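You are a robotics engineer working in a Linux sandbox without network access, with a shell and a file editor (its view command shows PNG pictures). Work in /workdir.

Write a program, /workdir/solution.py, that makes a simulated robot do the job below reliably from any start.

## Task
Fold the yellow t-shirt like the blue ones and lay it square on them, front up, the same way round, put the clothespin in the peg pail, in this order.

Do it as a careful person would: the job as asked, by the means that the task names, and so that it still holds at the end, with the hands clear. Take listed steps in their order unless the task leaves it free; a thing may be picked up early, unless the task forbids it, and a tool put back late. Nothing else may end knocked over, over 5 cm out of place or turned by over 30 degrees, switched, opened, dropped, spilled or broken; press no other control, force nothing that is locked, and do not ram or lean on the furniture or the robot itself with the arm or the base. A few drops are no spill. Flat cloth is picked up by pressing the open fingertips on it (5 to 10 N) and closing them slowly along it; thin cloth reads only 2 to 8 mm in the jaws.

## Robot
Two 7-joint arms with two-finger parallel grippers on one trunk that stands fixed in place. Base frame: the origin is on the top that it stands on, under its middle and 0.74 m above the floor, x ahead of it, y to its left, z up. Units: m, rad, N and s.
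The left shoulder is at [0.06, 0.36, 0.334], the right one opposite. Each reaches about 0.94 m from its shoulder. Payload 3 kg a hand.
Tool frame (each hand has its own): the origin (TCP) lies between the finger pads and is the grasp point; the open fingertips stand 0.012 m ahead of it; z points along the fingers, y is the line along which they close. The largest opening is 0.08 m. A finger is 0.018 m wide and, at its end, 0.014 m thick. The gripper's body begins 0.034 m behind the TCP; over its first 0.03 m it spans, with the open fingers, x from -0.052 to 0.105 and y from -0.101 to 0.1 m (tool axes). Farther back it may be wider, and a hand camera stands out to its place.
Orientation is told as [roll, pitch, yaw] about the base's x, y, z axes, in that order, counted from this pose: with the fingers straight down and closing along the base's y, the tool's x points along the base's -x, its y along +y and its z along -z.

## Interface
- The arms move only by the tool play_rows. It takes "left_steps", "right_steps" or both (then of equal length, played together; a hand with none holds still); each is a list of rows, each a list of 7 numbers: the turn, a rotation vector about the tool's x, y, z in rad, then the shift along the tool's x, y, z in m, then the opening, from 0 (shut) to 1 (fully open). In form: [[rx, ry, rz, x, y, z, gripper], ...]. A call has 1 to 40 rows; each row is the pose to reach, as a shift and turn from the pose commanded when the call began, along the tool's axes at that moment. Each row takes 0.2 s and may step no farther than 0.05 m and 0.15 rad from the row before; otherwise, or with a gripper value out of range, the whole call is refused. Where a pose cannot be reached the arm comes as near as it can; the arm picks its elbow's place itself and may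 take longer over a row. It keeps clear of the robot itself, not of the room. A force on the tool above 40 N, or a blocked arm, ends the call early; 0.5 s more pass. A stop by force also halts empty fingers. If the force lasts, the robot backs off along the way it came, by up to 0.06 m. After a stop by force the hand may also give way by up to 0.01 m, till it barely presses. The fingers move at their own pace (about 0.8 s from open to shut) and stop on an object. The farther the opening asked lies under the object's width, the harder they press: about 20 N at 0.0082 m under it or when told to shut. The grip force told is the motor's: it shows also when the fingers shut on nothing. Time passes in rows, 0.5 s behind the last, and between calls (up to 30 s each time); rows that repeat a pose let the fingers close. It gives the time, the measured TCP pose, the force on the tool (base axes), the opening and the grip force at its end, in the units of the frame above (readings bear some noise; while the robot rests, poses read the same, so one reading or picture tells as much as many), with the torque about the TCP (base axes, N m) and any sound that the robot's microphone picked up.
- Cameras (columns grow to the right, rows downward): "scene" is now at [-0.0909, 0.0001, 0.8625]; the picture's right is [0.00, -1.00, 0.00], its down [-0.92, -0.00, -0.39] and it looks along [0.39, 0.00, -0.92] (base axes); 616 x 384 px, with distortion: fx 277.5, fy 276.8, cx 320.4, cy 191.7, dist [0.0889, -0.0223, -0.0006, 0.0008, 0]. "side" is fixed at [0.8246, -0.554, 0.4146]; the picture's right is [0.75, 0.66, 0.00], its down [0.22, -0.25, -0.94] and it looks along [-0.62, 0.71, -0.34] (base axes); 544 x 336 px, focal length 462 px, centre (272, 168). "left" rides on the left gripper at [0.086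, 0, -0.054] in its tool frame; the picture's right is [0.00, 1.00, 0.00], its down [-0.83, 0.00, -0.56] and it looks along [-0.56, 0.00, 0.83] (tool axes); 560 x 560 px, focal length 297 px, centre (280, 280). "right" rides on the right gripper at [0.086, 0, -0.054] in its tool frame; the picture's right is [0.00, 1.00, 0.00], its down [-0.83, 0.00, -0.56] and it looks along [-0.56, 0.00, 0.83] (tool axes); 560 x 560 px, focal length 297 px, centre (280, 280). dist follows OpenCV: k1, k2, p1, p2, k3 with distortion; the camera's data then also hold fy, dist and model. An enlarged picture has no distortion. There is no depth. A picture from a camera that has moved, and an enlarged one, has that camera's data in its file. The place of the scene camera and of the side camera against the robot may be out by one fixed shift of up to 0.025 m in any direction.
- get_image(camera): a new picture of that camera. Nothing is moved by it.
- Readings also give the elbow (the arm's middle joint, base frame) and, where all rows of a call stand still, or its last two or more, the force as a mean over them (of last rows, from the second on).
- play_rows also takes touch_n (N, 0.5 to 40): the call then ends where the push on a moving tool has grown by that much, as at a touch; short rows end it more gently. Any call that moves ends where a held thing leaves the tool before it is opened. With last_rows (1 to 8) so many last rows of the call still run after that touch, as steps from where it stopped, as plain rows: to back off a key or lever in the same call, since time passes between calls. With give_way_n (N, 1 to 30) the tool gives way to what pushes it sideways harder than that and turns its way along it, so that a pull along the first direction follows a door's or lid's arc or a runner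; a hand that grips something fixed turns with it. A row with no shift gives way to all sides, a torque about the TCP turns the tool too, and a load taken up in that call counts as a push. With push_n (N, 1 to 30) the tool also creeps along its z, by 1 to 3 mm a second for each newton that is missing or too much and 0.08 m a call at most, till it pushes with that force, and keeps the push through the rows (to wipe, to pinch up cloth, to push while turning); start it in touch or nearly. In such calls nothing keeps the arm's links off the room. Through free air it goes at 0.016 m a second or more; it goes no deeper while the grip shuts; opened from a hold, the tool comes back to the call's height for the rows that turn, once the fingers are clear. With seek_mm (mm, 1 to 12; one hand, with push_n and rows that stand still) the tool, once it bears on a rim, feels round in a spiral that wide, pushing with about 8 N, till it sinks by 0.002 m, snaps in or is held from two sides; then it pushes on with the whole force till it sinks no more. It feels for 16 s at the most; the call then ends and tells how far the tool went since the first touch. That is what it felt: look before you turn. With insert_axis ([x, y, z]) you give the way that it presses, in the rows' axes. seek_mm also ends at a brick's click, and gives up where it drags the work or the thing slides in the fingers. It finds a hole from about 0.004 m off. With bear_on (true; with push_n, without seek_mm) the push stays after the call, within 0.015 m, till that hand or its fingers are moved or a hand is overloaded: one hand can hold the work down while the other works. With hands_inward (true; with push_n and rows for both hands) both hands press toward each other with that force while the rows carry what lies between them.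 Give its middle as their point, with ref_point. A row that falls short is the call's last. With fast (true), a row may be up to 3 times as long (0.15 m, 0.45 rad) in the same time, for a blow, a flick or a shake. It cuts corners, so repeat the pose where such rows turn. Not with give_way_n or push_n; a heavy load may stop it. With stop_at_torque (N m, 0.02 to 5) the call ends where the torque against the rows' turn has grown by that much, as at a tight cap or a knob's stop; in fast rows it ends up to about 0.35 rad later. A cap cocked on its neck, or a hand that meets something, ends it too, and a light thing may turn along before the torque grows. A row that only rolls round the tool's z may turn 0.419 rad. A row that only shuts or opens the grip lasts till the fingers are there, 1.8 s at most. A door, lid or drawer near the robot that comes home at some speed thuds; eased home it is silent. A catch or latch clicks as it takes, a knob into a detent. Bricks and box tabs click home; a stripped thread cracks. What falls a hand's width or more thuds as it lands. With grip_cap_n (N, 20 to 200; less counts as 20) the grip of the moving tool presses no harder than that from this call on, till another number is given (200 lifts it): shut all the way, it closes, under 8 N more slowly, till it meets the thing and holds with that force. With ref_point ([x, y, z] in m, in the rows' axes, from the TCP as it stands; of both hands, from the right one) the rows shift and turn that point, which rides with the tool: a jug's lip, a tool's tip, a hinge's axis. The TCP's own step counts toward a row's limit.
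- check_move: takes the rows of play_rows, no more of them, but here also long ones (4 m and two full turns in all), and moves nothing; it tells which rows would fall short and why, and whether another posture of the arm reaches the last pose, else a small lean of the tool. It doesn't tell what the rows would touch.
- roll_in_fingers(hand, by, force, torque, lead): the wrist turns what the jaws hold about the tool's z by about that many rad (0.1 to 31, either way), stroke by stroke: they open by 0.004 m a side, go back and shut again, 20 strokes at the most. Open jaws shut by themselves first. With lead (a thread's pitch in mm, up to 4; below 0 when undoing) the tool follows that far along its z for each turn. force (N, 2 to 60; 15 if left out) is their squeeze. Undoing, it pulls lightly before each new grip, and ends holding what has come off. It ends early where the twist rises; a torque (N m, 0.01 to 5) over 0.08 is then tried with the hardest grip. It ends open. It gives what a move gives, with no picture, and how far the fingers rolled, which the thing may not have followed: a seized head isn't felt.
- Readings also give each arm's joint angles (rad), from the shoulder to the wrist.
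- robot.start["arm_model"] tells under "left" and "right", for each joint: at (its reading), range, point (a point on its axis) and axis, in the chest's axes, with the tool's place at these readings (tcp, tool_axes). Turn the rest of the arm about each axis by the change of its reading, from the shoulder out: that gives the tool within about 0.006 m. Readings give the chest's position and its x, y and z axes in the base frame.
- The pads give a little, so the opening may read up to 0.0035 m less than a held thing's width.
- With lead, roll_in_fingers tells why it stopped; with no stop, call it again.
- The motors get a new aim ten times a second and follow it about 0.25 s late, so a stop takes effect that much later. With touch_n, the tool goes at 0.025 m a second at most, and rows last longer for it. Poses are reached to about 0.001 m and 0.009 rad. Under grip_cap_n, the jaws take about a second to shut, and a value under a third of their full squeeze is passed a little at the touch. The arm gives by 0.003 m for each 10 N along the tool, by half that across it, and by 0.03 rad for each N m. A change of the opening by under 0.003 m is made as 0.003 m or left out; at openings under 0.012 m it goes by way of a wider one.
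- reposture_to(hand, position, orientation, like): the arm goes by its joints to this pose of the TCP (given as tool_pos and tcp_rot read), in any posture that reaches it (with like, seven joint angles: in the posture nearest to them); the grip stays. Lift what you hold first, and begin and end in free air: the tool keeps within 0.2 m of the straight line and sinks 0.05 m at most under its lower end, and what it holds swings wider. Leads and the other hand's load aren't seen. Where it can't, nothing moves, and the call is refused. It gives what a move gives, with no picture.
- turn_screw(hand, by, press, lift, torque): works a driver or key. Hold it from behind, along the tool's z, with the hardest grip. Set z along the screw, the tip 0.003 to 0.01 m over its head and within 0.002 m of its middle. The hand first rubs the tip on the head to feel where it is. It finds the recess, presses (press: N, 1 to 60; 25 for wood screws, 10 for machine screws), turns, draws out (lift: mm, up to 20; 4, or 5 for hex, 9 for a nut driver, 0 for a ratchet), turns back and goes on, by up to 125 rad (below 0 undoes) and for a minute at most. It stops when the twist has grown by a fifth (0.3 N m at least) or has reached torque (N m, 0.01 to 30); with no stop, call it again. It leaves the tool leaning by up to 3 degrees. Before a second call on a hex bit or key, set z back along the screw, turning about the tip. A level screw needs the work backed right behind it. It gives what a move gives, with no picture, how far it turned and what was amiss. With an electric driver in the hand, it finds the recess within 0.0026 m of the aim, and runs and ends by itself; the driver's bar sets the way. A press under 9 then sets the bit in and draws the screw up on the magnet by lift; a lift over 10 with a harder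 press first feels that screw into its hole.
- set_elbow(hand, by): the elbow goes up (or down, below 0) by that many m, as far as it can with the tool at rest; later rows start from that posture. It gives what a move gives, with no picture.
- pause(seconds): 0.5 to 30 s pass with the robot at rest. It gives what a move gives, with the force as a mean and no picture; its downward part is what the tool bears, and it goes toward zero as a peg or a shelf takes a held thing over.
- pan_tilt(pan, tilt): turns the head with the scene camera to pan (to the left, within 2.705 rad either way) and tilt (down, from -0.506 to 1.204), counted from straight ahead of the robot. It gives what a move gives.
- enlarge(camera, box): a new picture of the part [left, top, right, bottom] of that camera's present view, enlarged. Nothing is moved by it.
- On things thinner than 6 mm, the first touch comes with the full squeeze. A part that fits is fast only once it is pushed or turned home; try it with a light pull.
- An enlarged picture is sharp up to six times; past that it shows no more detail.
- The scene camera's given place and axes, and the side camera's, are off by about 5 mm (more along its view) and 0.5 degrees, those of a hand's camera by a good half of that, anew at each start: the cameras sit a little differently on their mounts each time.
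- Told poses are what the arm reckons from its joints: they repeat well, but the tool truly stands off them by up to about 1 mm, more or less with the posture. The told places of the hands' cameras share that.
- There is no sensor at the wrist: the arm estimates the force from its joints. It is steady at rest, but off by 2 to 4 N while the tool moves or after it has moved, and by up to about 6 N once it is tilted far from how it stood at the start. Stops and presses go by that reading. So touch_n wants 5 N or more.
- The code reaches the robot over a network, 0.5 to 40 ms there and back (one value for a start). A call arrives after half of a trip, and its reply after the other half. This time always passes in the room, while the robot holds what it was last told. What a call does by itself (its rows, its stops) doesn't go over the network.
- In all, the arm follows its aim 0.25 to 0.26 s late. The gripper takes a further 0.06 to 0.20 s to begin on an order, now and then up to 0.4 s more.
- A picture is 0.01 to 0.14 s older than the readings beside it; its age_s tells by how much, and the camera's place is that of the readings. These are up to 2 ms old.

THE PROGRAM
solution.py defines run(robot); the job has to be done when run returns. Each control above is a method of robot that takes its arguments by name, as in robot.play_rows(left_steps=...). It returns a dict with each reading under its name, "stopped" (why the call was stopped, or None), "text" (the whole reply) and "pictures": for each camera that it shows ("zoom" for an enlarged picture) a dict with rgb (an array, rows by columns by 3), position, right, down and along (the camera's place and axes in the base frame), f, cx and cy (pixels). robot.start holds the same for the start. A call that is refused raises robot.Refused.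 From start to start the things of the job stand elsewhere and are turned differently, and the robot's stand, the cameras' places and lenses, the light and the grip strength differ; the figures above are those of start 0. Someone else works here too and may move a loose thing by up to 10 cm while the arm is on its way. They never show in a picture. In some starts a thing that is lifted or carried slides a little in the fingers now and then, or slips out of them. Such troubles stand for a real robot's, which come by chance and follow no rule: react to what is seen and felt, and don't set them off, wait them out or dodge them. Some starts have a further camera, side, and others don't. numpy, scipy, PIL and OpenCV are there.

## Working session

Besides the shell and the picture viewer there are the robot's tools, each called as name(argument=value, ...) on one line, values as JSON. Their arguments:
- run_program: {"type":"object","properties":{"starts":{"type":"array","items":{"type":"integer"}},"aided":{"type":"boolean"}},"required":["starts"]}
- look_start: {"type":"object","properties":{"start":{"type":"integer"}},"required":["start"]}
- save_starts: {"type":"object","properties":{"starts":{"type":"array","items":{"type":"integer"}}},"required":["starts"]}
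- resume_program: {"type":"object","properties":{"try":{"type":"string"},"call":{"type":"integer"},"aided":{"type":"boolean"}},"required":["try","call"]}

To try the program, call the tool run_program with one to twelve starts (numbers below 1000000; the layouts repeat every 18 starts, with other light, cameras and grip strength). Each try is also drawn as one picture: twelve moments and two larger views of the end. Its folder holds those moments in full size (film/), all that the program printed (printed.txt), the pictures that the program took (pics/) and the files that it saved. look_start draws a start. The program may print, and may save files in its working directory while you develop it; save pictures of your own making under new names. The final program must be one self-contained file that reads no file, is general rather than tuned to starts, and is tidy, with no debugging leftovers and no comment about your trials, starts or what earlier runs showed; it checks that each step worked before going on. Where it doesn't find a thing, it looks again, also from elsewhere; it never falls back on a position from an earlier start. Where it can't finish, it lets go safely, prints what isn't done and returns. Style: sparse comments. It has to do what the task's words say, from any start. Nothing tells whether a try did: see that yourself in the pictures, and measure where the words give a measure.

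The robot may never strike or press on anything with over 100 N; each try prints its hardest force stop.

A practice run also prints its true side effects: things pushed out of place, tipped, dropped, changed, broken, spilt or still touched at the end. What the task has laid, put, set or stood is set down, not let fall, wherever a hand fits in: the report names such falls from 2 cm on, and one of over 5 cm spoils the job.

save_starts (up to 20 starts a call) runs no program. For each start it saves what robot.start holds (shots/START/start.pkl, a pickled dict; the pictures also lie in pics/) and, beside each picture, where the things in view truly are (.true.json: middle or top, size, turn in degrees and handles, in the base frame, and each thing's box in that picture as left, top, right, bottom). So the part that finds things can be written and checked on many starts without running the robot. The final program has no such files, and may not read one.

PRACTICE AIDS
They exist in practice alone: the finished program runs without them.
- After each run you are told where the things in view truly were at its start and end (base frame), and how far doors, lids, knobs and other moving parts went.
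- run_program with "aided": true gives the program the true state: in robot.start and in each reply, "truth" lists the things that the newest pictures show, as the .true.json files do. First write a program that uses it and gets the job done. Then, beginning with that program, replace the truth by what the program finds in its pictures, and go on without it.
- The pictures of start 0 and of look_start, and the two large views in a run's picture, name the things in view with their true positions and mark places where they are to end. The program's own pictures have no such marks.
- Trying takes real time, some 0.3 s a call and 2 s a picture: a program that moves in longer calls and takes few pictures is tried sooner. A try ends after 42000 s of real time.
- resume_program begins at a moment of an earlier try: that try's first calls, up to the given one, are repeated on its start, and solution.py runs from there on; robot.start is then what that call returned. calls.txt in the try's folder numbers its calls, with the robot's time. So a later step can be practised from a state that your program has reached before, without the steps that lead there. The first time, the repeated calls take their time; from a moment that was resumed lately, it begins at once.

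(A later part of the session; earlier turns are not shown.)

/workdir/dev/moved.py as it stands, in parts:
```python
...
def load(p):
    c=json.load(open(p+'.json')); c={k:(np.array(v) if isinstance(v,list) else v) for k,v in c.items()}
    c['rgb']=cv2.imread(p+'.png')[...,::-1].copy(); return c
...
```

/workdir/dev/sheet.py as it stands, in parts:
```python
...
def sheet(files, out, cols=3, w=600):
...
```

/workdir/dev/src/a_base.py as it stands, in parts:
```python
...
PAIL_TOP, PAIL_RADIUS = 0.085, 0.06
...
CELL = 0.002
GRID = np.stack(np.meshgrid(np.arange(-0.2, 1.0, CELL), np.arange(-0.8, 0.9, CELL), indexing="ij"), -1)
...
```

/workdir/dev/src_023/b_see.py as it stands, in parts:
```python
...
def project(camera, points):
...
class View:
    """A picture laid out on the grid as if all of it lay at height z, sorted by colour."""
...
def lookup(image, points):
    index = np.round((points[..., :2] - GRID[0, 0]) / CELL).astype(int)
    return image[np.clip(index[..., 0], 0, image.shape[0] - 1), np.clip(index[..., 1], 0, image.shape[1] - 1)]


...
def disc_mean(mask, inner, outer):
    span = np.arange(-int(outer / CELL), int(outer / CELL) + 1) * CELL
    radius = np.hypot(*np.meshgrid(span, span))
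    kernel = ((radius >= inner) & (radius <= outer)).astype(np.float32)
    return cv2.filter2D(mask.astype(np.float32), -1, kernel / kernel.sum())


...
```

```bash
cd /workdir/dev; cat tiles.py | head -40; cat moved.py movedtest.py; ls ../runs/024_*; python3 tiles.py 024 done 420 3 17 15 16 7 0 14 35 33 34 25 5 18
```

```text
import sys,glob,cv2,numpy as np
run,tag=sys.argv[1:3]; size=int(sys.argv[3]); cols=int(sys.argv[4]); T=[]
for s in sys.argv[5:]:
    for f in sorted(glob.glob(f'/workdir/runs/{run}_start{s}/s[hn]*_{tag}.png'))[:1 if tag=='bundle' else 9]:
        im=cv2.imread(f); im=cv2.resize(im,(size*im.shape[1]//im.shape[0],size),interpolation=cv2.INTER_AREA)
        cv2.putText(im,s,(5,size-8),0,0.8,(0,255,255),2); T.append(im)
W=max(t.shape[1] for t in T); T=[np.pad(t,((0,0),(0,W-t.shape[1]),(0,0))) for t in T]; T+=[T[0]*0]*(-len(T)%cols)
cv2.imwrite('/workdir/pics/sheet.png',np.vstack([np.hstack(T[i:i+cols]) for i in range(0,len(T),cols)]))
import sys, json, glob, pickle, numpy as np, cv2
M={}; exec(compile(open('/workdir/solution.py').read(),'s','exec'),M); globals().update({k:v for k,v in M.items() if not k.startswith('__')})
def load(p):
    c=json.load(open(p+'.json')); c={k:(np.array(v) if isinstance(v,list) else v) for k,v in c.items()}
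    c['rgb']=cv2.imread(p+'.png')[...,::-1].copy(); return c
def tile(run,cams,pics,z):
    mask=cloth_in([View(c,z) for c in pickle.load(open(f'../runs/{run}/{cams}.pkl','rb'))]); out=[]
    outside=clearance(mask)
    for p in pics:
        c=load(f'../runs/{run}/pics/{p}'); v=View(c,z); im=c['rgb'][...,::-1].copy()
        near=distance_from(c['position'])<0.28
        for m,col in ((v.yellow&(outside>0.014)&(outside<0.1)&near,(0,0,255)),(v.table&(outside<-0.014)&near,(255,0,0)),(np.abs(outside)<0.0025,(255,0,255))):
            px=project(c,np.column_stack([GRID[m],np.full(m.sum(),z)]))
            for q in px: cv2.circle(im,(int(q[0]),int(q[1])),1,col,-1)
        out.append(cv2.resize(im,(420,420)))
    return np.hstack(out)
if __name__=='__main__':
    a=tile('019_start0','cams_03_turned',['030_left','031_right'],0.003)
    b=tile('019_start9','cams_01_shirt',['009_left','010_right'],0.003)
    cv2.imwrite('../pics/sheet.png',np.vstack([a,b]))
from moved import *
import glob,re,sys
S=[0]; M['note']=lambda *a,**k:S.__setitem__(0,k.get('stray'))
for run in sorted(sum([glob.glob(f'../runs/{r}_*') for r in sys.argv[1:]],[])):
    P=[p[:-4] for p in sorted(glob.glob(run+'/pics/*.png')) if '000_' not in p and ('left' in p or 'right' in p)]
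    cams=[load(p) for p in P]; out=[]; done=set()
    for f in sorted(glob.glob(run+'/cams_*.pkl')):
        tag=f.split('_')[-1][:-4]
        if tag in done or tag=='laid': continue
        done.add(tag); z=dict(strip=.005,bundle=.01).get(tag,.003); cs=pickle.load(open(f,'rb'))
        k=next(i for i,c in enumerate(cams) if c['rgb'].shape==cs[1]['rgb'].shape and (c['rgb']==cs[1]['rgb']).all())
        if k+2>=len(cams): continue
        mask=cloth_in([View(c,z) for c in cs]); V=[View(c,z) for c in cams[k+1:k+3]]
        has_moved(mask,V,'yellow'); a=S[0]; b=[]
        for sh in ((15,0),(-15,0),(0,15),(0,-15)): has_moved(np.roll(mask,sh,(0,1)),V,'yellow'); b.append(S[0])
        out.append('%s %.1f (%.0f)'%(tag,a,min(b)))
    print(run[8:],' '.join(out))
../runs/024_start0:
calls.txt
cams_01_shirt.pkl
cams_03_turned.pkl
cams_05_strip.pkl
cams_08_bundle.pkl
cams_14_laid.pkl
film
film.png
log.txt
pics
printed.txt
show_01_shirt.png
show_03_turned.png
show_05_strip.png
show_08_bundle.png
show_14_laid.png
snap_02_pinched.png
snap_04_pinched.png
snap_06_pinched.png
snap_07_half_over.png
snap_09_folded.png
snap_10_pinched.png
snap_11_peel.png
snap_12_above_pile.png
snap_13_on_pile.png
snap_15_done.png
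snap_16_pin_grasped.png
snap_17_over_pail.png
solution.py

../runs/024_start14:
calls.txt
cams_01_shirt.pkl
cams_03_turned.pkl
cams_05_strip.pkl
cams_08_bundle.pkl
cams_14_laid.pkl
film
film.png
log.txt
pics
printed.txt
show_01_shirt.png
show_03_turned.png
show_05_strip.png
show_08_bundle.png
show_14_laid.png
snap_02_pinched.png
snap_04_pinched.png
snap_06_pinched.png
snap_07_half_over.png
snap_09_folded.png
snap_10_pinched.png
snap_11_peel.png
snap_12_above_pile.png
snap_13_on_pile.png
snap_15_done.png
snap_16_pin_grasped.png
snap_17_over_pail.png
solution.py

../runs/024_start15:
calls.txt
cams_01_shirt.pkl
cams_03_turned.pkl
cams_05_strip.pkl
cams_08_bundle.pkl
cams_14_laid.pkl
film
film.png
log.txt
pics
printed.txt
show_01_shirt.png
show_03_turned.png
show_05_strip.png
show_08_bundle.png
show_14_laid.png
snap_02_pinched.png
snap_04_pinched.png
snap_06_pinched.png
snap_07_half_over.png
snap_09_folded.png
snap_10_pinched.png
snap_11_peel.png
snap_12_above_pile.png
snap_13_on_pile.png
snap_15_done.png
snap_16_pin_grasped.png
snap_17_over_pail.png
solution.py

../runs/024_start16:
calls.txt
cams_01_shirt.pkl
cams_03_turned.pkl
cams_05_strip.pkl
cams_08_bundle.pkl
cams_14_laid.pkl
film
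film.png
log.txt
pics
printed.txt
show_01_shirt.png
show_03_turned.png
show_05_strip.png
show_08_bundle.png
show_14_laid.png
snap_02_pinched.png
snap_04_pinched.png
snap_06_pinched.png
snap_07_half_over.png
snap_09_folded.png
snap_10_pinched.png
snap_11_peel.png
snap_12_above_pile.png
snap_13_on_pile.png
snap_15_done.png
snap_16_pin_grasped.png
snap_17_over_pail.png
solution.py

../runs/024_start17:
calls.txt
cams_01_shirt.pkl
cams_03_turned.pkl
cams_05_strip.pkl
cams_08_bundle.pkl
cams_11_bundle.pkl
cams_14_bundle.pkl
cams_17_bundle.pkl
film
film.png
log.txt
pics
printed.txt
show_01_shirt.png
show_03_turned.png
show_05_strip.png
show_08_bundle.png
show_11_bundle.png
show_14_bundle.png
show_17_bundle.png
snap_02_pinched.png
snap_04_pinched.png
snap_06_pinched.png
snap_07_half_over.png
snap_09_folded.png
snap_10_failed.png
snap_12_folded.png
snap_13_failed.png
snap_15_folded.png
snap_16_failed.png
snap_18_folded.png
snap_19_failed.png
solution.py

../runs/024_start18:
calls.txt
cams_01_shirt.pkl
cams_03_turned.pkl
cams_05_strip.pkl
cams_08_bundle.pkl
cams_14_laid.pkl
film
film.png
log.txt
pics
printed.txt
show_01_shirt.png
show_03_turned.png
show_05_strip.png
show_08_bundle.png
show_14_laid.png
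snap_02_pinched.png
snap_04_pinched.png
snap_06_pinched.png
snap_07_half_over.png
snap_09_folded.png
snap_10_pinched.png
snap_11_peel.png
snap_12_above_pile.png
snap_13_on_pile.png
snap_15_done.png
snap_16_pin_grasped.png
snap_17_over_pail.png
solution.py

../runs/024_start25:
calls.txt
cams_01_shirt.pkl
cams_03_turned.pkl
cams_05_strip.pkl
cams_08_bundle.pkl
cams_14_laid.pkl
film
film.png
log.txt
pics
printed.txt
show_01_shirt.png
show_03_turned.png
show_05_strip.png
show_08_bundle.png
show_14_laid.png
snap_02_pinched.png
snap_04_pinched.png
snap_06_pinched.png
snap_07_half_over.png
snap_09_folded.png
snap_10_pinched.png
snap_11_peel.png
snap_12_above_pile.png
snap_13_on_pile.png
snap_15_done.png
snap_16_pin_grasped.png
snap_17_over_pail.png
snap_18_over_pail.png
snap_19_over_pail.png
snap_20_over_pail.png
snap_21_failed.png
snap_22_pin_grasped.png
snap_23_over_pail.png
solution.py

../runs/024_start33:
calls.txt
cams_01_shirt.pkl
cams_03_turned.pkl
cams_05_strip.pkl
cams_08_bundle.pkl
cams_14_laid.pkl
film
film.png
log.txt
pics
printed.txt
show_01_shirt.png
show_03_turned.png
show_05_strip.png
show_08_bundle.png
show_14_laid.png
snap_02_pinched.png
snap_04_pinched.png
snap_06_pinched.png
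snap_07_half_over.png
snap_09_folded.png
snap_10_pinched.png
snap_11_peel.png
snap_12_above_pile.png
snap_13_on_pile.png
snap_15_done.png
snap_16_pin_grasped.png
snap_17_over_pail.png
solution.py

../runs/024_start34:
calls.txt
cams_01_shirt.pkl
cams_03_turned.pkl
cams_05_strip.pkl
cams_08_bundle.pkl
cams_14_laid.pkl
film
film.png
log.txt
pics
printed.txt
show_01_shirt.png
show_03_turned.png
show_05_strip.png
show_08_bundle.png
show_14_laid.png
snap_02_pinched.png
snap_04_pinched.png
snap_06_pinched.png
snap_07_half_over.png
snap_09_folded.png
snap_10_pinched.png
snap_11_peel.png
snap_12_above_pile.png
snap_13_on_pile.png
snap_15_done.png
snap_16_pin_grasped.png
snap_17_over_pail.png
solution.py

../runs/024_start35:
calls.txt
cams_01_shirt.pkl
cams_03_turned.pkl
cams_05_strip.pkl
cams_08_bundle.pkl
cams_14_laid.pkl
film
film.png
log.txt
pics
printed.txt
show_01_shirt.png
show_03_turned.png
show_05_strip.png
show_08_bundle.png
show_14_laid.png
snap_02_pinched.png
snap_04_pinched.png
snap_06_pinched.png
snap_07_half_over.png
snap_09_folded.png
snap_10_pinched.png
snap_11_peel.png
snap_12_above_pile.png
snap_13_on_pile.png
snap_15_done.png
snap_16_pin_grasped.png
snap_17_over_pail.png
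solution.py

../runs/024_start5:
calls.txt
cams_01_shirt.pkl
cams_03_turned.pkl
cams_05_strip.pkl
cams_08_bundle.pkl
cams_14_laid.pkl
film
film.png
log.txt
pics
printed.txt
show_01_shirt.png
show_03_turned.png
show_05_strip.png
show_08_bundle.png
show_14_laid.png
snap_02_pinched.png
snap_04_pinched.png
snap_06_pinched.png
snap_07_half_over.png
snap_09_folded.png
snap_10_pinched.png
snap_11_peel.png
snap_12_above_pile.png
snap_13_on_pile.png
snap_15_done.png
snap_16_pin_grasped.png
snap_17_over_pail.png
solution.py

../runs/024_start7:
calls.txt
cams_01_shirt.pkl
cams_03_turned.pkl
cams_05_strip.pkl
cams_08_bundle.pkl
cams_11_bundle.pkl
cams_14_bundle.pkl
cams_17_bundle.pkl
film
film.png
log.txt
pics
printed.txt
show_01_shirt.png
show_03_turned.png
show_05_strip.png
show_08_bundle.png
show_11_bundle.png
show_14_bundle.png
show_17_bundle.png
snap_02_pinched.png
snap_04_pinched.png
snap_06_pinched.png
snap_07_half_over.png
snap_09_folded.png
snap_10_failed.png
snap_12_folded.png
snap_13_failed.png
snap_15_folded.png
snap_16_failed.png
snap_18_folded.png
snap_19_failed.png
solution.py
```

```bash
cd /workdir/dev; python3 tiles.py 024 done 336 1 0 15 25 35 33; cp ../pics/sheet.png ../pics/sheetA.png; python3 tiles.py 024 laid 300 3 15 16 0 14 35 33 34 25 5 18
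```

```text
(no output)
```

View /workdir/pics/sheetA.png

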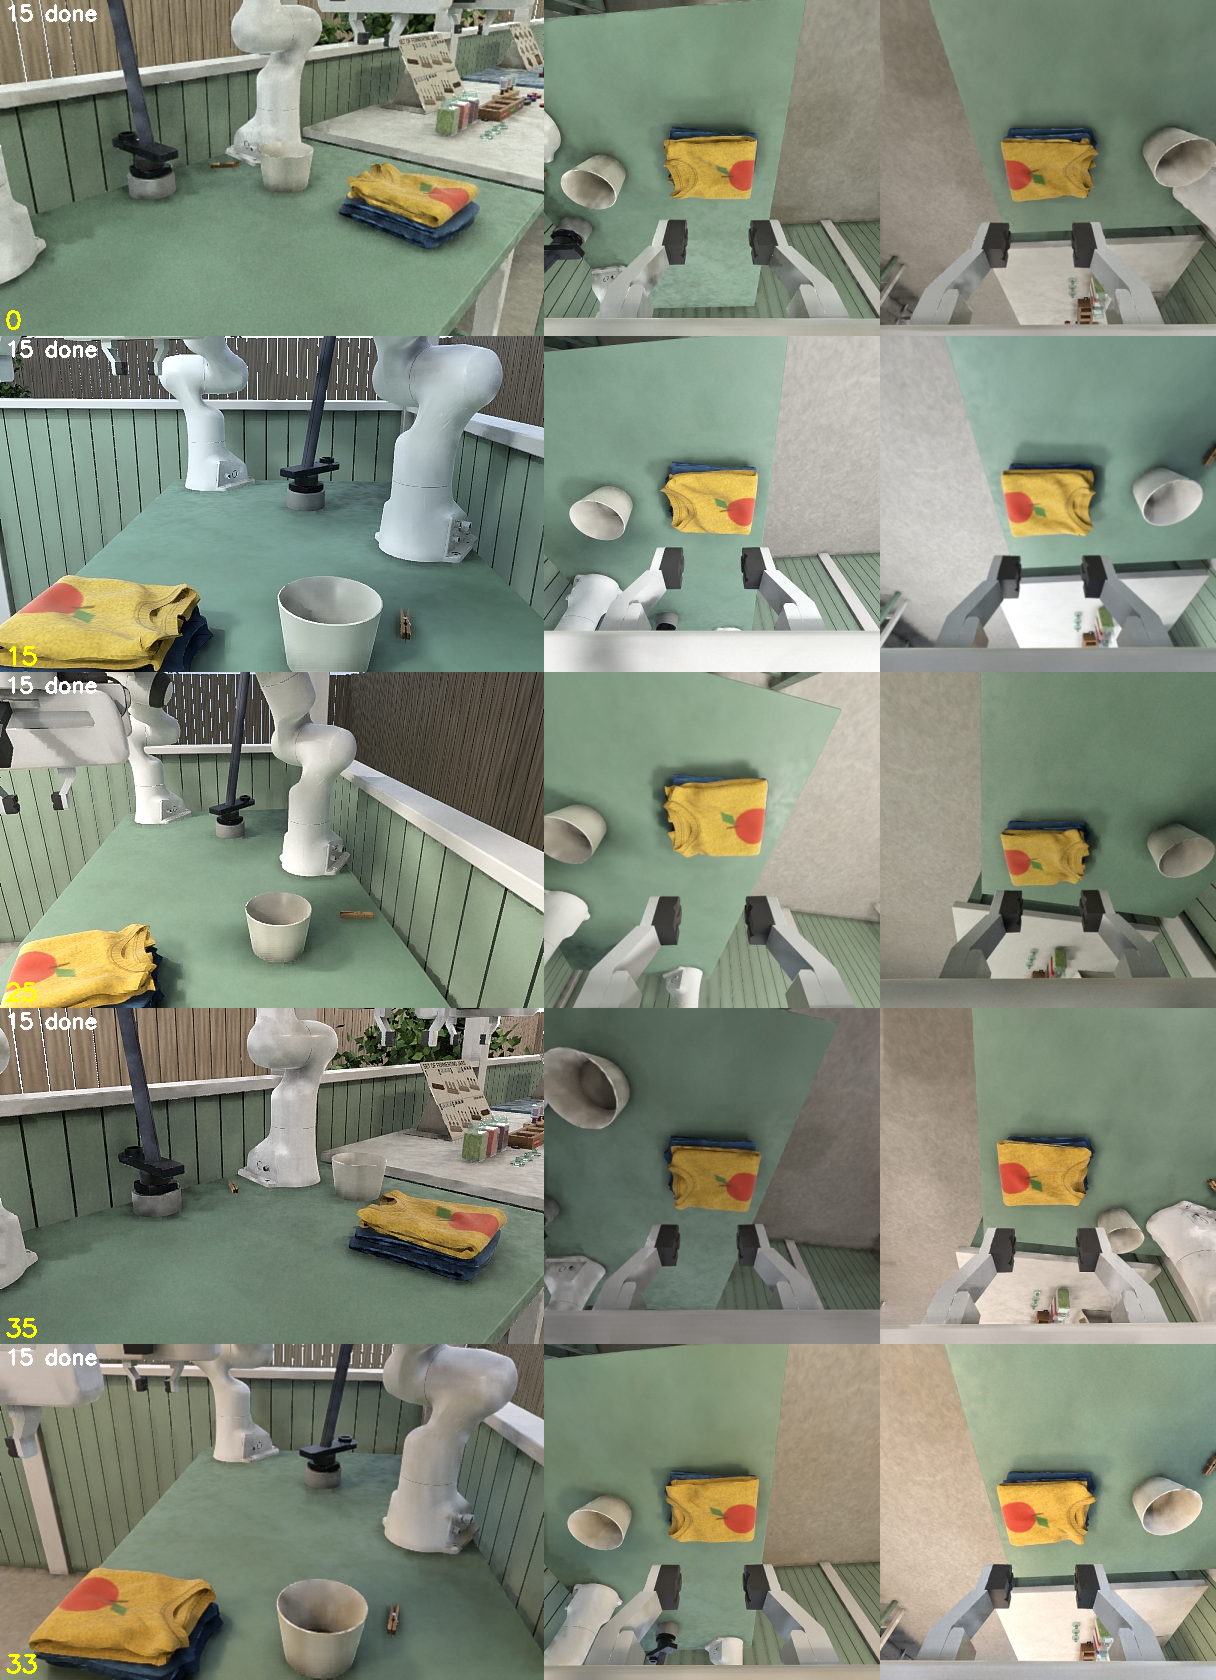

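View /workdir/pics/sheet.png

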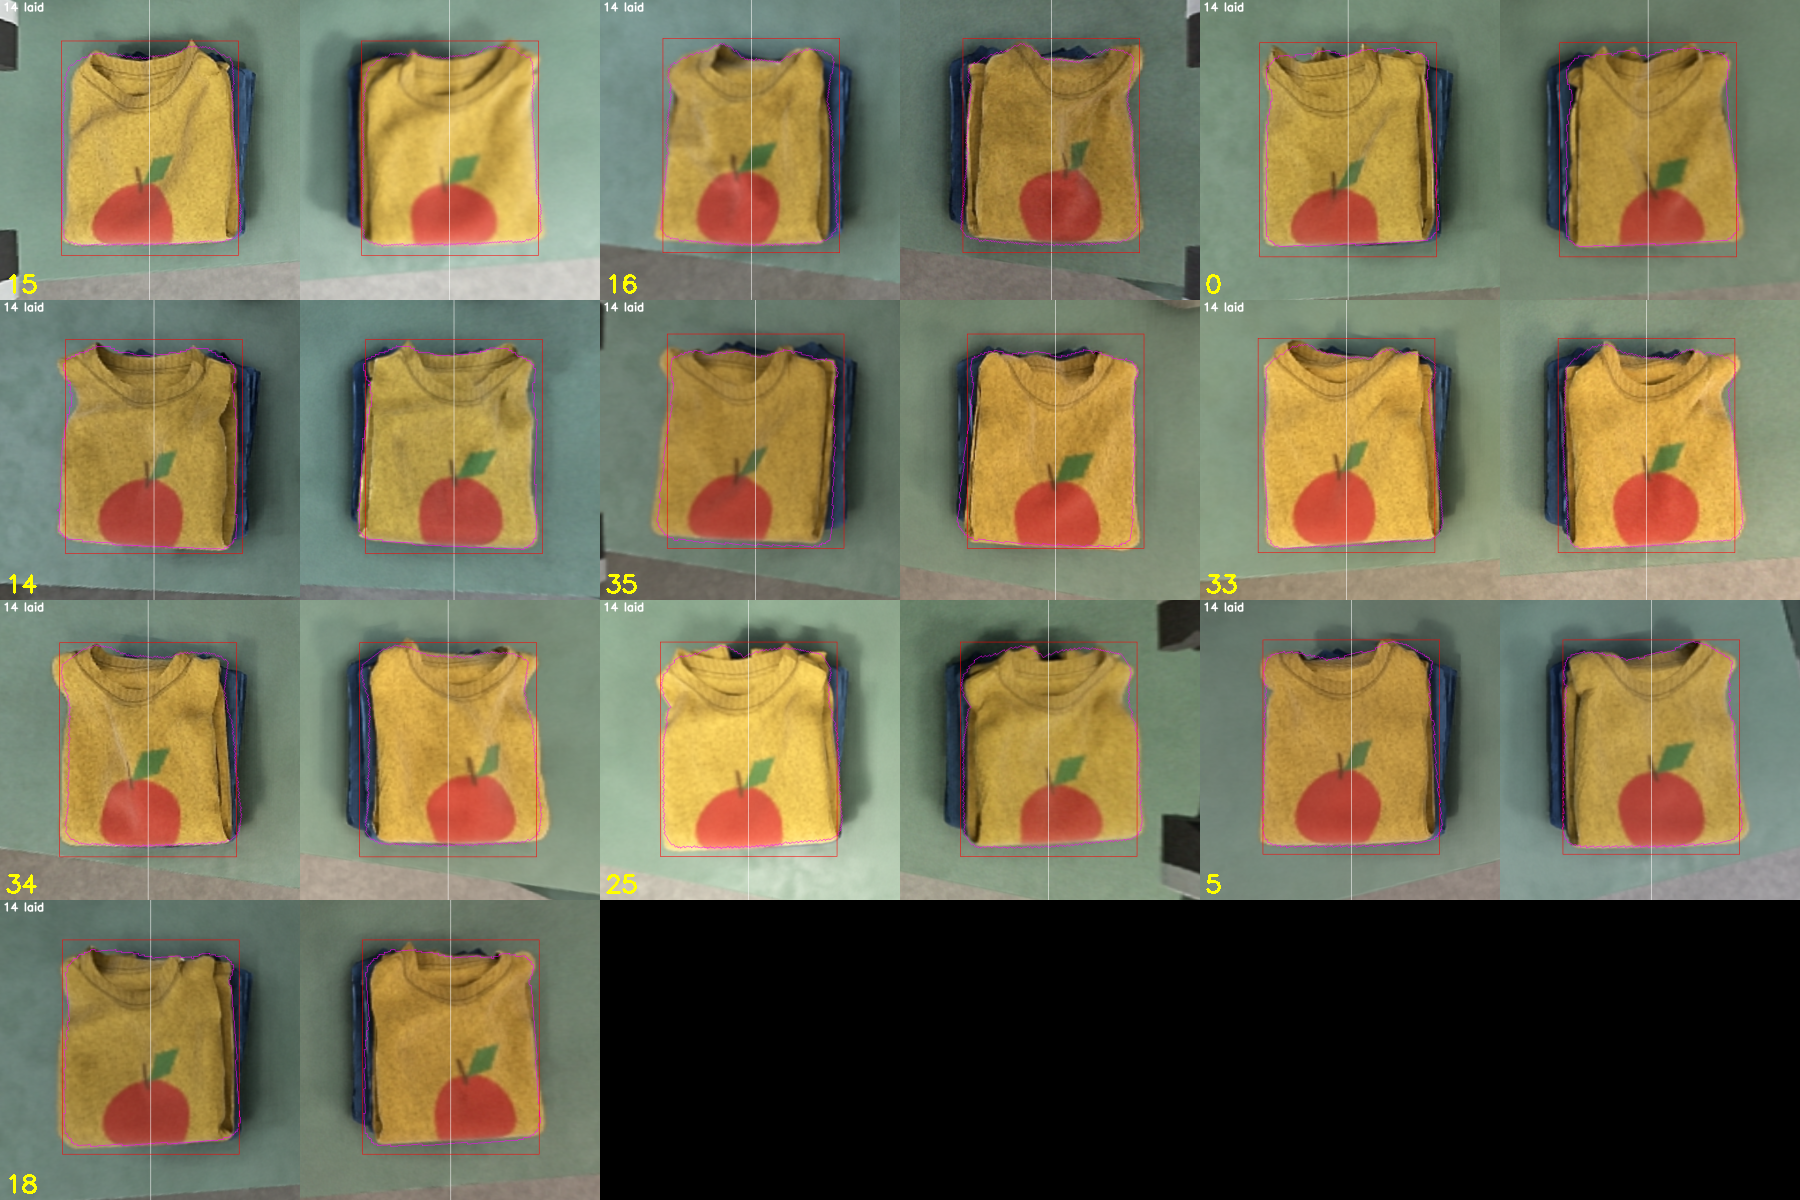

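```bash
cd /workdir/runs; cat 024_start25/printed.txt | head -30; tail -5 024_start25/calls.txt; ls 024_start25/film; grep -n "pail\|^##" 024_start25/log.txt | tail -50 | cut -c1-220
```

```text
211 237.2 s play_rows
212 238.2 s play_rows
213 239.3 s play_rows
214 239.3 s get_image
215 241.1 s play_rows
00_0s.png
01_13s.png
02_32s.png
03_53s.png
04_72s.png
05_94s.png
06_124s.png
07_140s.png
08_166s.png
09_183s.png
10_214s.png
11_241s.png
157:## peel seen=13.400 cloth=0.000 table=13.400
166:## moved? stray=0.000
167:## lay first=(0.1, 0, 0) beyond=0.000
168:## check text=every row is in reach
176:## check text=every row is in reach
182:## laid length=0.209 width=0.185 off=[-0.002, 0.002] turn=2.929 pile=[0.213, 0.187] corner=0.009 square=True
186:## pail at=[0.408, 0.532] score=1.683
187:## pin? at=[0.213, 0.6] sides=[0.019, 0.077] ring=1.000 allowed=1.000
190:## check text=every row is in reach
191:## grasp hand=left grip=[3.242, 0.75, 0.0] count=2 of=79
194:## pin? at=[0.219, 0.596] sides=[0.014, 0.074] ring=1.000 allowed=1.000
195:## pin at=[0.219, 0.596] angle=127.304 shift=0.007
196:## check text=every row is in reach
208:## check text=every row is in reach
209:## release fall=0.048 pose=[0.403, 0.529, 0.056, 0.0, 0.0, 0.524, 0.0]
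212:## pail at=[-0.2, -0.8] score=0.000
213:-- snap 17 over pail
216:## pail at=[0.412, 0.532] score=1.171
217:## check text=every row is in reach
218:## release fall=0.048 pose=[0.407, 0.529, 0.056, 0.0, 0.0, 0.524, 0.0]
221:## pail at=[-0.2, -0.8] score=0.000
222:-- snap 18 over pail
225:## pail at=[0.412, 0.532] score=1.191
226:## check text=every row is in reach
227:## release fall=0.048 pose=[0.407, 0.529, 0.056, 0.0, 0.0, 0.524, 0.0]
230:## pail at=[-0.2, -0.8] score=0.000
231:-- snap 19 over pail
234:## pail at=[0.412, 0.532] score=1.163
235:## check text=every row is in reach
236:## release fall=0.048 pose=[0.407, 0.529, 0.056, 0.0, 0.0, 0.524, 0.0]
239:## pail at=[-0.2, -0.8] score=0.000
240:-- snap 20 over pail
243:## pail at=[0.412, 0.532] score=1.138
260:put away: the pail doesn't stay put
278:## pail at=[0.408, 0.532] score=1.655
279:## pin? at=[0.348, 0.095] sides=[0.015, 0.076] ring=1.000 allowed=1.000
282:## check text=every row is in reach
283:## grasp hand=left grip=[3.142, 0.0, 0.0] count=0 of=600
286:## pin? at=[0.351, 0.103] sides=[0.013, 0.072] ring=0.994 allowed=1.000
287:## pin? at=[0.614, -0.052] sides=[0.014, 0.051] ring=0.668 allowed=0.000
288:## pin? at=[0.696, -0.105] sides=[0.005, 0.114] ring=0.803 allowed=0.000
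289:## pin? at=[0.721, -0.092] sides=[0.018, 0.098] ring=0.411 allowed=0.000
290:## pin at=[0.351, 0.103] angle=139.185 shift=0.009
291:## check text=every row is in reach
303:## check text=every row is in reach
304:## release fall=0.048 pose=[0.408, 0.532, 0.056, 0.0, 0.0, 0.524, 0.0]
307:## pail at=[0.416, 0.536] score=0.242
308:-- snap 23 over pail
309:## check text=every row is in reach
320:the shirt is on the pile and the clothespin is in the pail
```

```bash
cd /workdir/dev; cat > zoomend.py <<'E'
import sys,glob,cv2,numpy as np
run=sys.argv[1]; T=[]
for s in sys.argv[2:]:
    f=sorted(glob.glob(f'/workdir/runs/{run}_start{s}/pics/*_side.png'))
    im=cv2.imread(f[-1]); hsv=cv2.cvtColor(im,cv2.COLOR_BGR2HSV)
    m=((hsv[...,0]>15)&(hsv[...,0]<32)&(hsv[...,1]>140)&(hsv[...,2]>90)).astype(np.uint8)
    m=cv2.morphologyEx(m,cv2.MORPH_OPEN,np.ones((5,5)))
    n,l,st,c=cv2.connectedComponentsWithStats(m)
    if n<2: print('none',s); continue
    k=1+np.argmax(st[1:,4]); x,y=c[k]; R=max(st[k,2]*0.7,50)
    M=np.array([[450/(2*R),0,225-x*450/(2*R)],[0,450/(2*R),140-y*450/(2*R)]])
    t=cv2.warpAffine(im,M,(450,300),flags=cv2.INTER_CUBIC); cv2.putText(t,s,(5,292),0,0.8,(0,255,255),2); T.append(t)
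cols=4; T+=[T[0]*0]*(-len(T)%cols)
cv2.imwrite('/workdir/pics/sheet.png',np.vstack([np.hstack(T[i:i+cols]) for i in range(0,len(T),cols)]))
E
python3 zoomend.py 024 15 16 0 14 35 33 34 25 5 18
```

```text
none 5
```

View /workdir/pics/sheet.png

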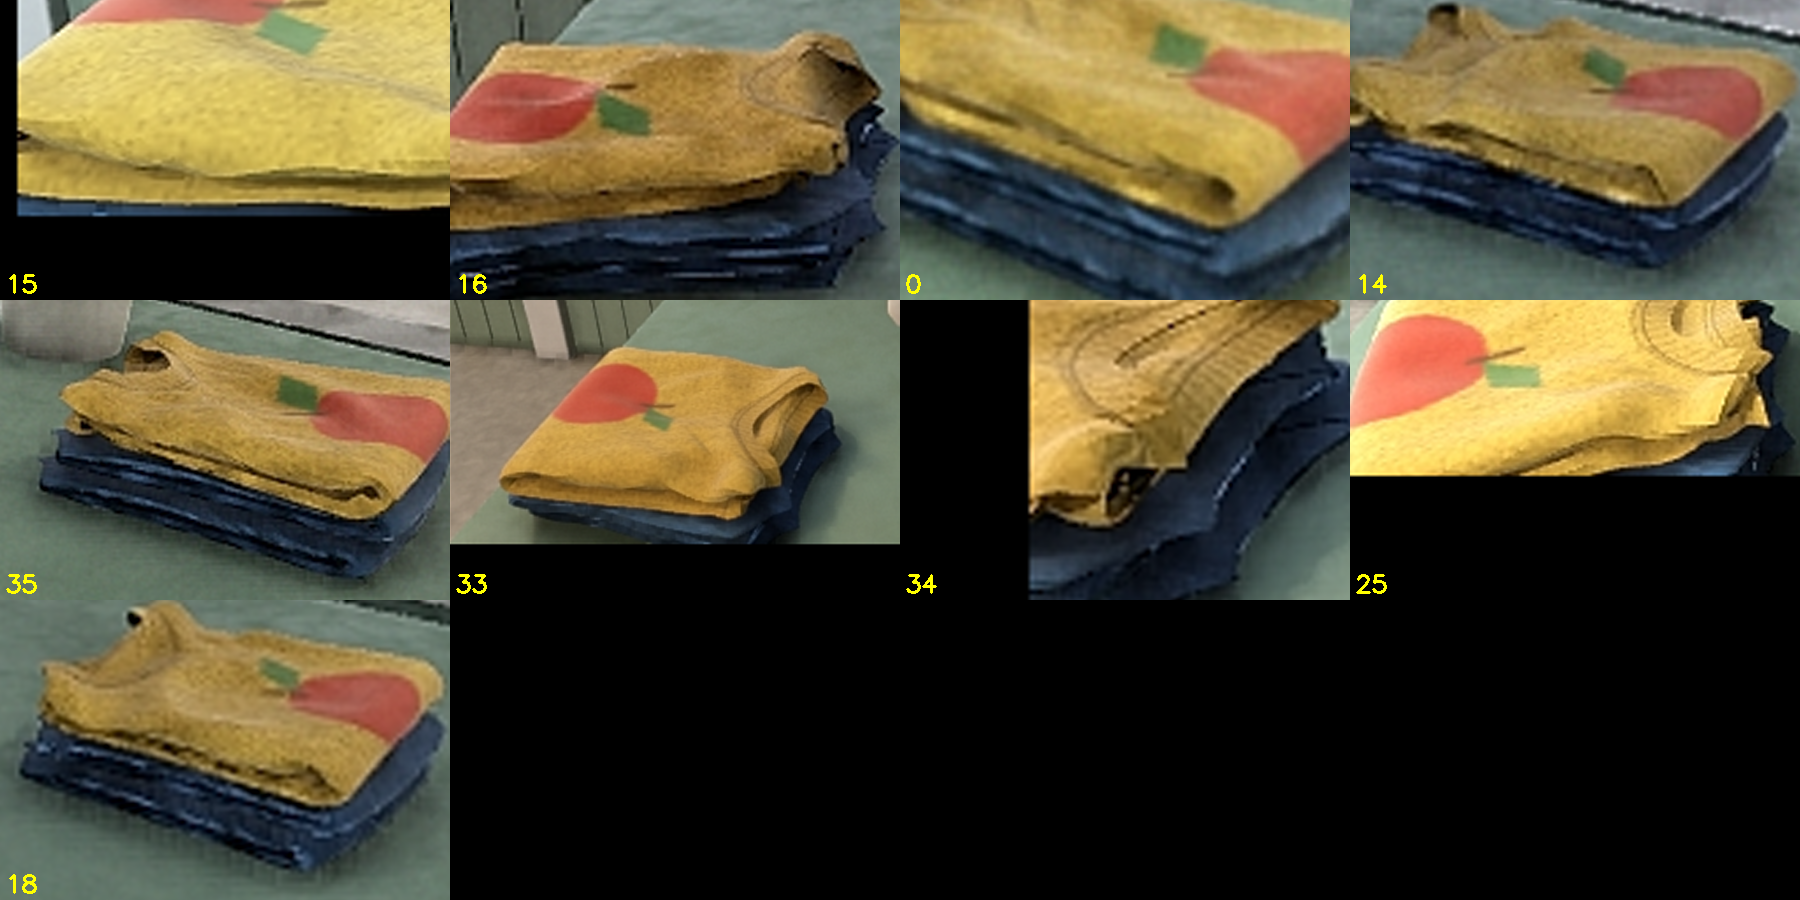

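```bash
cd /workdir/dev; python3 - <<'E'
import cv2,numpy as np
a=cv2.imread('../runs/024_start25/snap_17_over_pail.png'); b=cv2.imread('../runs/024_start25/snap_23_over_pail.png')
cv2.imwrite('../pics/sheet.png',np.vstack([a,b]))
E
grep -h "## pail" ../runs/02[1-4]_*/log.txt | awk '{print $NF}' | sed 's/score=//' | sort -n | head -40 | tr '\n' ' '; ls ../runs/024_start25/pics | grep -v json | tail -60 | tr '\n' ' '
```

```text
0.000 0.000 0.000 0.000 0.242 0.352 0.358 0.393 0.393 0.395 0.396 0.396 0.495 0.560 0.567 0.623 0.631 0.646 0.648 0.660 0.676 0.683 0.705 0.708 0.710 0.715 0.726 0.752 0.818 0.835 0.859 0.877 0.890 0.895 0.924 0.929 0.930 0.931 0.937 0.948 118_left.png 119_right.png 122_side.png 123_left.png 124_right.png 129_left.png 130_right.png 131_side.png 132_left.png 133_right.png 136_scene.png 137_left.png 138_right.png 143_left.png 148_side.png 149_left.png 150_right.png 156_left.png 157_side.png 158_left.png 159_right.png 161_scene.png 162_left.png 163_right.png 166_left.png 167_side.png 168_left.png 169_right.png 171_scene.png 172_left.png 173_right.png 176_left.png 177_side.png 178_left.png 179_right.png 181_scene.png 182_left.png 183_right.png 186_left.png 187_side.png 188_left.png 189_right.png 191_scene.png 192_left.png 193_right.png 202_side.png 203_left.png 204_right.png 212_scene.png 213_left.png 214_right.png 218_left.png 224_side.png 225_left.png 226_right.png 231_left.png 232_side.png 233_left.png 234_right.png 241_left.png 
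```

View /workdir/pics/sheet.png

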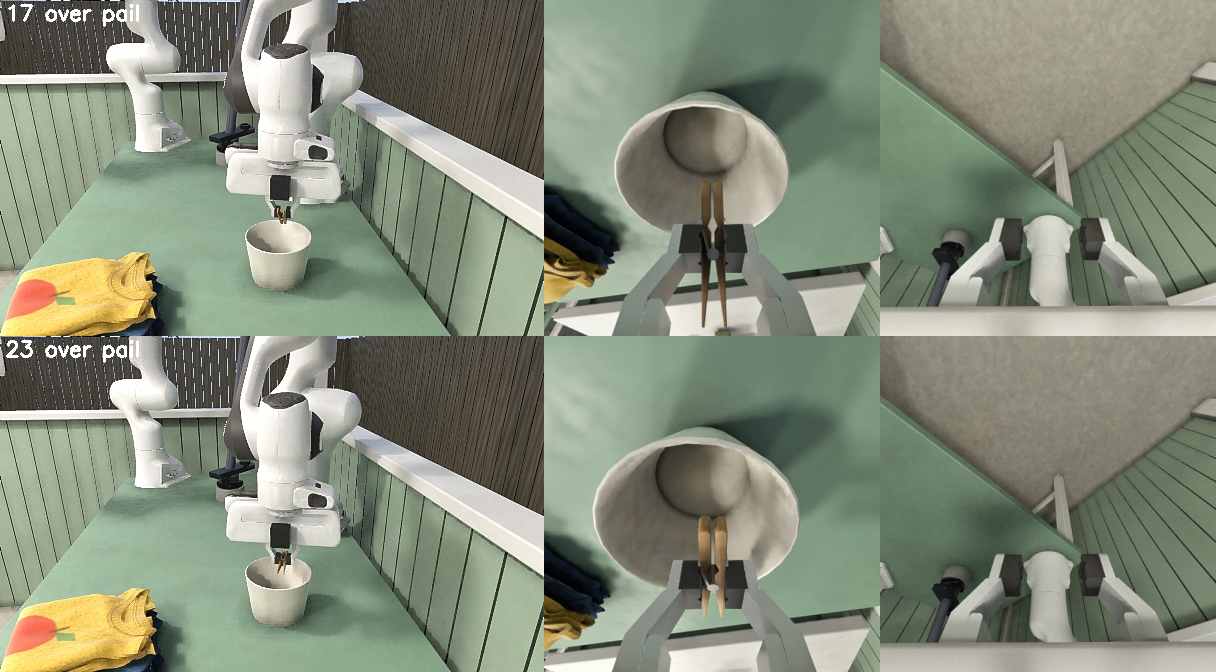

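```bash
cd /workdir/dev; cat > paildbg.py <<'E'
from moved import *
T=[]
for p in ('156_left','231_left'):
    c=load('../runs/024_start25/pics/'+p); v=View(c,PAIL_TOP)
    known=v.table|v.yellow|v.blue
    ins=disc_mean(v.pale,PAIL_RADIUS-0.012,PAIL_RADIUS-0.002); tab=disc_mean(v.table,0,PAIL_RADIUS-0.002); ar=disc_mean(known,PAIL_RADIUS+0.002,PAIL_RADIUS+0.012); el=disc_mean(known&~v.pale,0,0.025)
    for q in ((0.408,0.532),(0.412,0.532),(0.416,0.536)):
        q=np.array(q); print(p,q,[round(float(lookup(m,q)),2) for m in (ins,tab,ar,el)])
    i,j=np.round((np.array([0.41,0.532])-GRID[0,0])/CELL).astype(int); sl=np.s_[i-60:i+60,j-60:j+60]
    im=np.dstack([v.pale*255,v.table*255,v.yellow*255]).astype(np.uint8)[sl]
    px=project(c,np.dstack([GRID,np.full(GRID.shape[:2],PAIL_TOP)])); rgb=cv2.remap(c['rgb'],px,None,1)[sl][...,::-1]
    T.append(cv2.resize(np.hstack([im,rgb]),None,fx=3,fy=3,interpolation=0))
    r,g,b=np.log(rgb[...,::-1].astype(float)+3).transpose(2,0,1); gr=g-(r+b)/2
    print(np.round(gr[60,30:91:4],3)); print(np.round((r-b)[60,30:91:4],2))
cv2.imwrite('../pics/sheet.png',np.vstack(T))
E
python3 paildbg.py
```

```text
156_left [0.408 0.532] [0.82, 0.54, 0.85, 0.01]
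156_left [0.412 0.532] [0.83, 0.55, 0.82, 0.01]
156_left [0.416 0.536] [0.83, 0.55, 0.85, 0.0]
[0.042 0.05  0.039 0.035 0.042 0.036 0.055 0.086 0.077 0.025 0.029 0.032
 0.018 0.029 0.027 0.14 ]
[0.16 0.2  0.17 0.17 0.2  0.19 0.19 0.65 0.56 0.17 0.11 0.13 0.12 0.11
 0.1  0.03]
231_left [0.408 0.532] [0.99, 0.21, 0.56, 0.0]
231_left [0.412 0.532] [0.99, 0.2, 0.54, 0.0]
231_left [0.416 0.536] [0.99, 0.18, 0.57, 0.0]
[0.04  0.036 0.043 0.038 0.027 0.051 0.046 0.063 0.026 0.062 0.028 0.029
 0.03  0.033 0.029 0.022]
[0.19 0.19 0.19 0.2  0.2  0.2  0.19 0.59 0.11 0.58 0.13 0.12 0.13 0.14
 0.11 0.08]
```

View /workdir/pics/sheet.png

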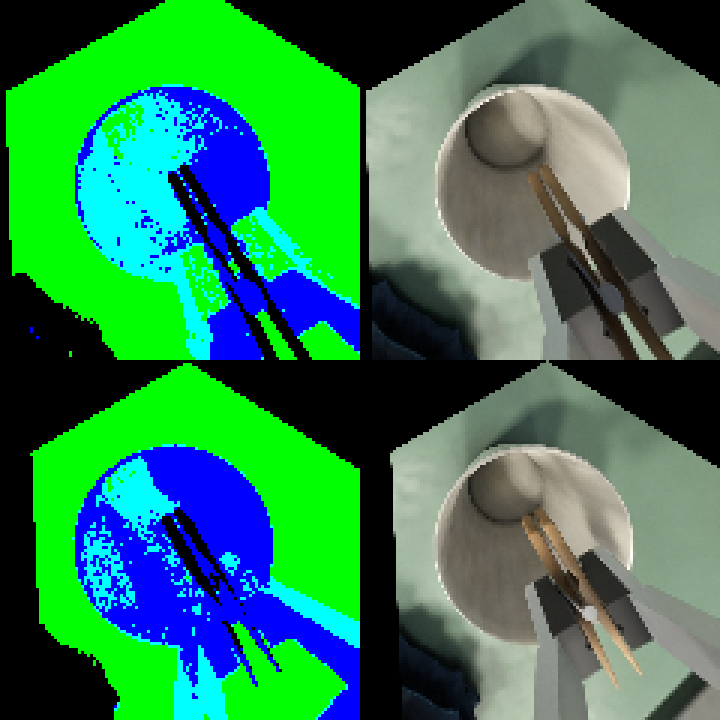

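```bash
cd /workdir/dev; ls; ls ../shots | tr '\n' ' '; cat ../shots/0/pics/*scene.true.json | head -c 1500; grep -c . ../runs/024_start25/calls.txt
```

```text
cam.py
colors.py
dry.py
e1.py
e2.py
e3.py
e4.py
e5.py
e6.py
grips.py
grips2.py
joints.py
lg.sh
lib0.py
mk.sh
mock.py
moved.py
movedtest.py
old
paildbg.py
pailtest.py
sheet.py
src
src_021
src_022
src_023
t_chroma.py
t_pile.py
t_plan.py
t_see.py
t_table.py
tiles.py
variants.py
zoomend.py
0 1 10 11 12 13 14 15 16 17 2 3 4 5 6 7 8 9 {"time_s": 0.0, "things": [{"name": "small yellow t-shirt", "centre": [0.354, -0.155, 0.002], "corners": [[0.604, -0.291, 0.002], [0.563, 0.039, 0.002], [0.209, 0.081, 0.003], [0.272, -0.42, 0.003]], "top_z": 0.008, "own_corners": [[0.604, -0.291, 0.002], [0.563, 0.039, 0.002], [0.209, 0.081, 0.003], [0.272, -0.42, 0.003]], "lies_open": 1.0, "neck": [0.153, -0.18, 0.002], "box": [295, 109, 452, 234]}, {"name": "clothespin", "centre": [0.006, 0.215, 0.005], "size": [0.072, 0.012, 0.01], "yaw": -131.0, "tilt": 0, "foot_top_z": [0.0, 0.01], "box": [240, 265, 261, 286]}, {"name": "peg pail", "centre": [0.199, 0.224, 0.043], "size": [0.124, 0.118, 0.085], "yaw": 154.0, "tilt": 0, "foot_top_z": [0.0, 0.085], "box": [226, 185, 270, 229]}, {"name": "small folded blue t-shirt", "centre": [0.488, 0.245, 0.031], "size": [0.189, 0.229, 0.021], "yaw": 86.0, "tilt": 0, "foot_top_z": [0.021, 0.042], "box": [222, 106, 280, 161]}, {"name": "small folded blue t-shirt", "centre": [0.478, 0.246, 0.01], "size": [0.189, 0.229, 0.021], "yaw": 83.0, "tilt": 0, "foot_top_z": [-0.002, 0.022], "box": [225, 114, 283, 166]}]}215
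```

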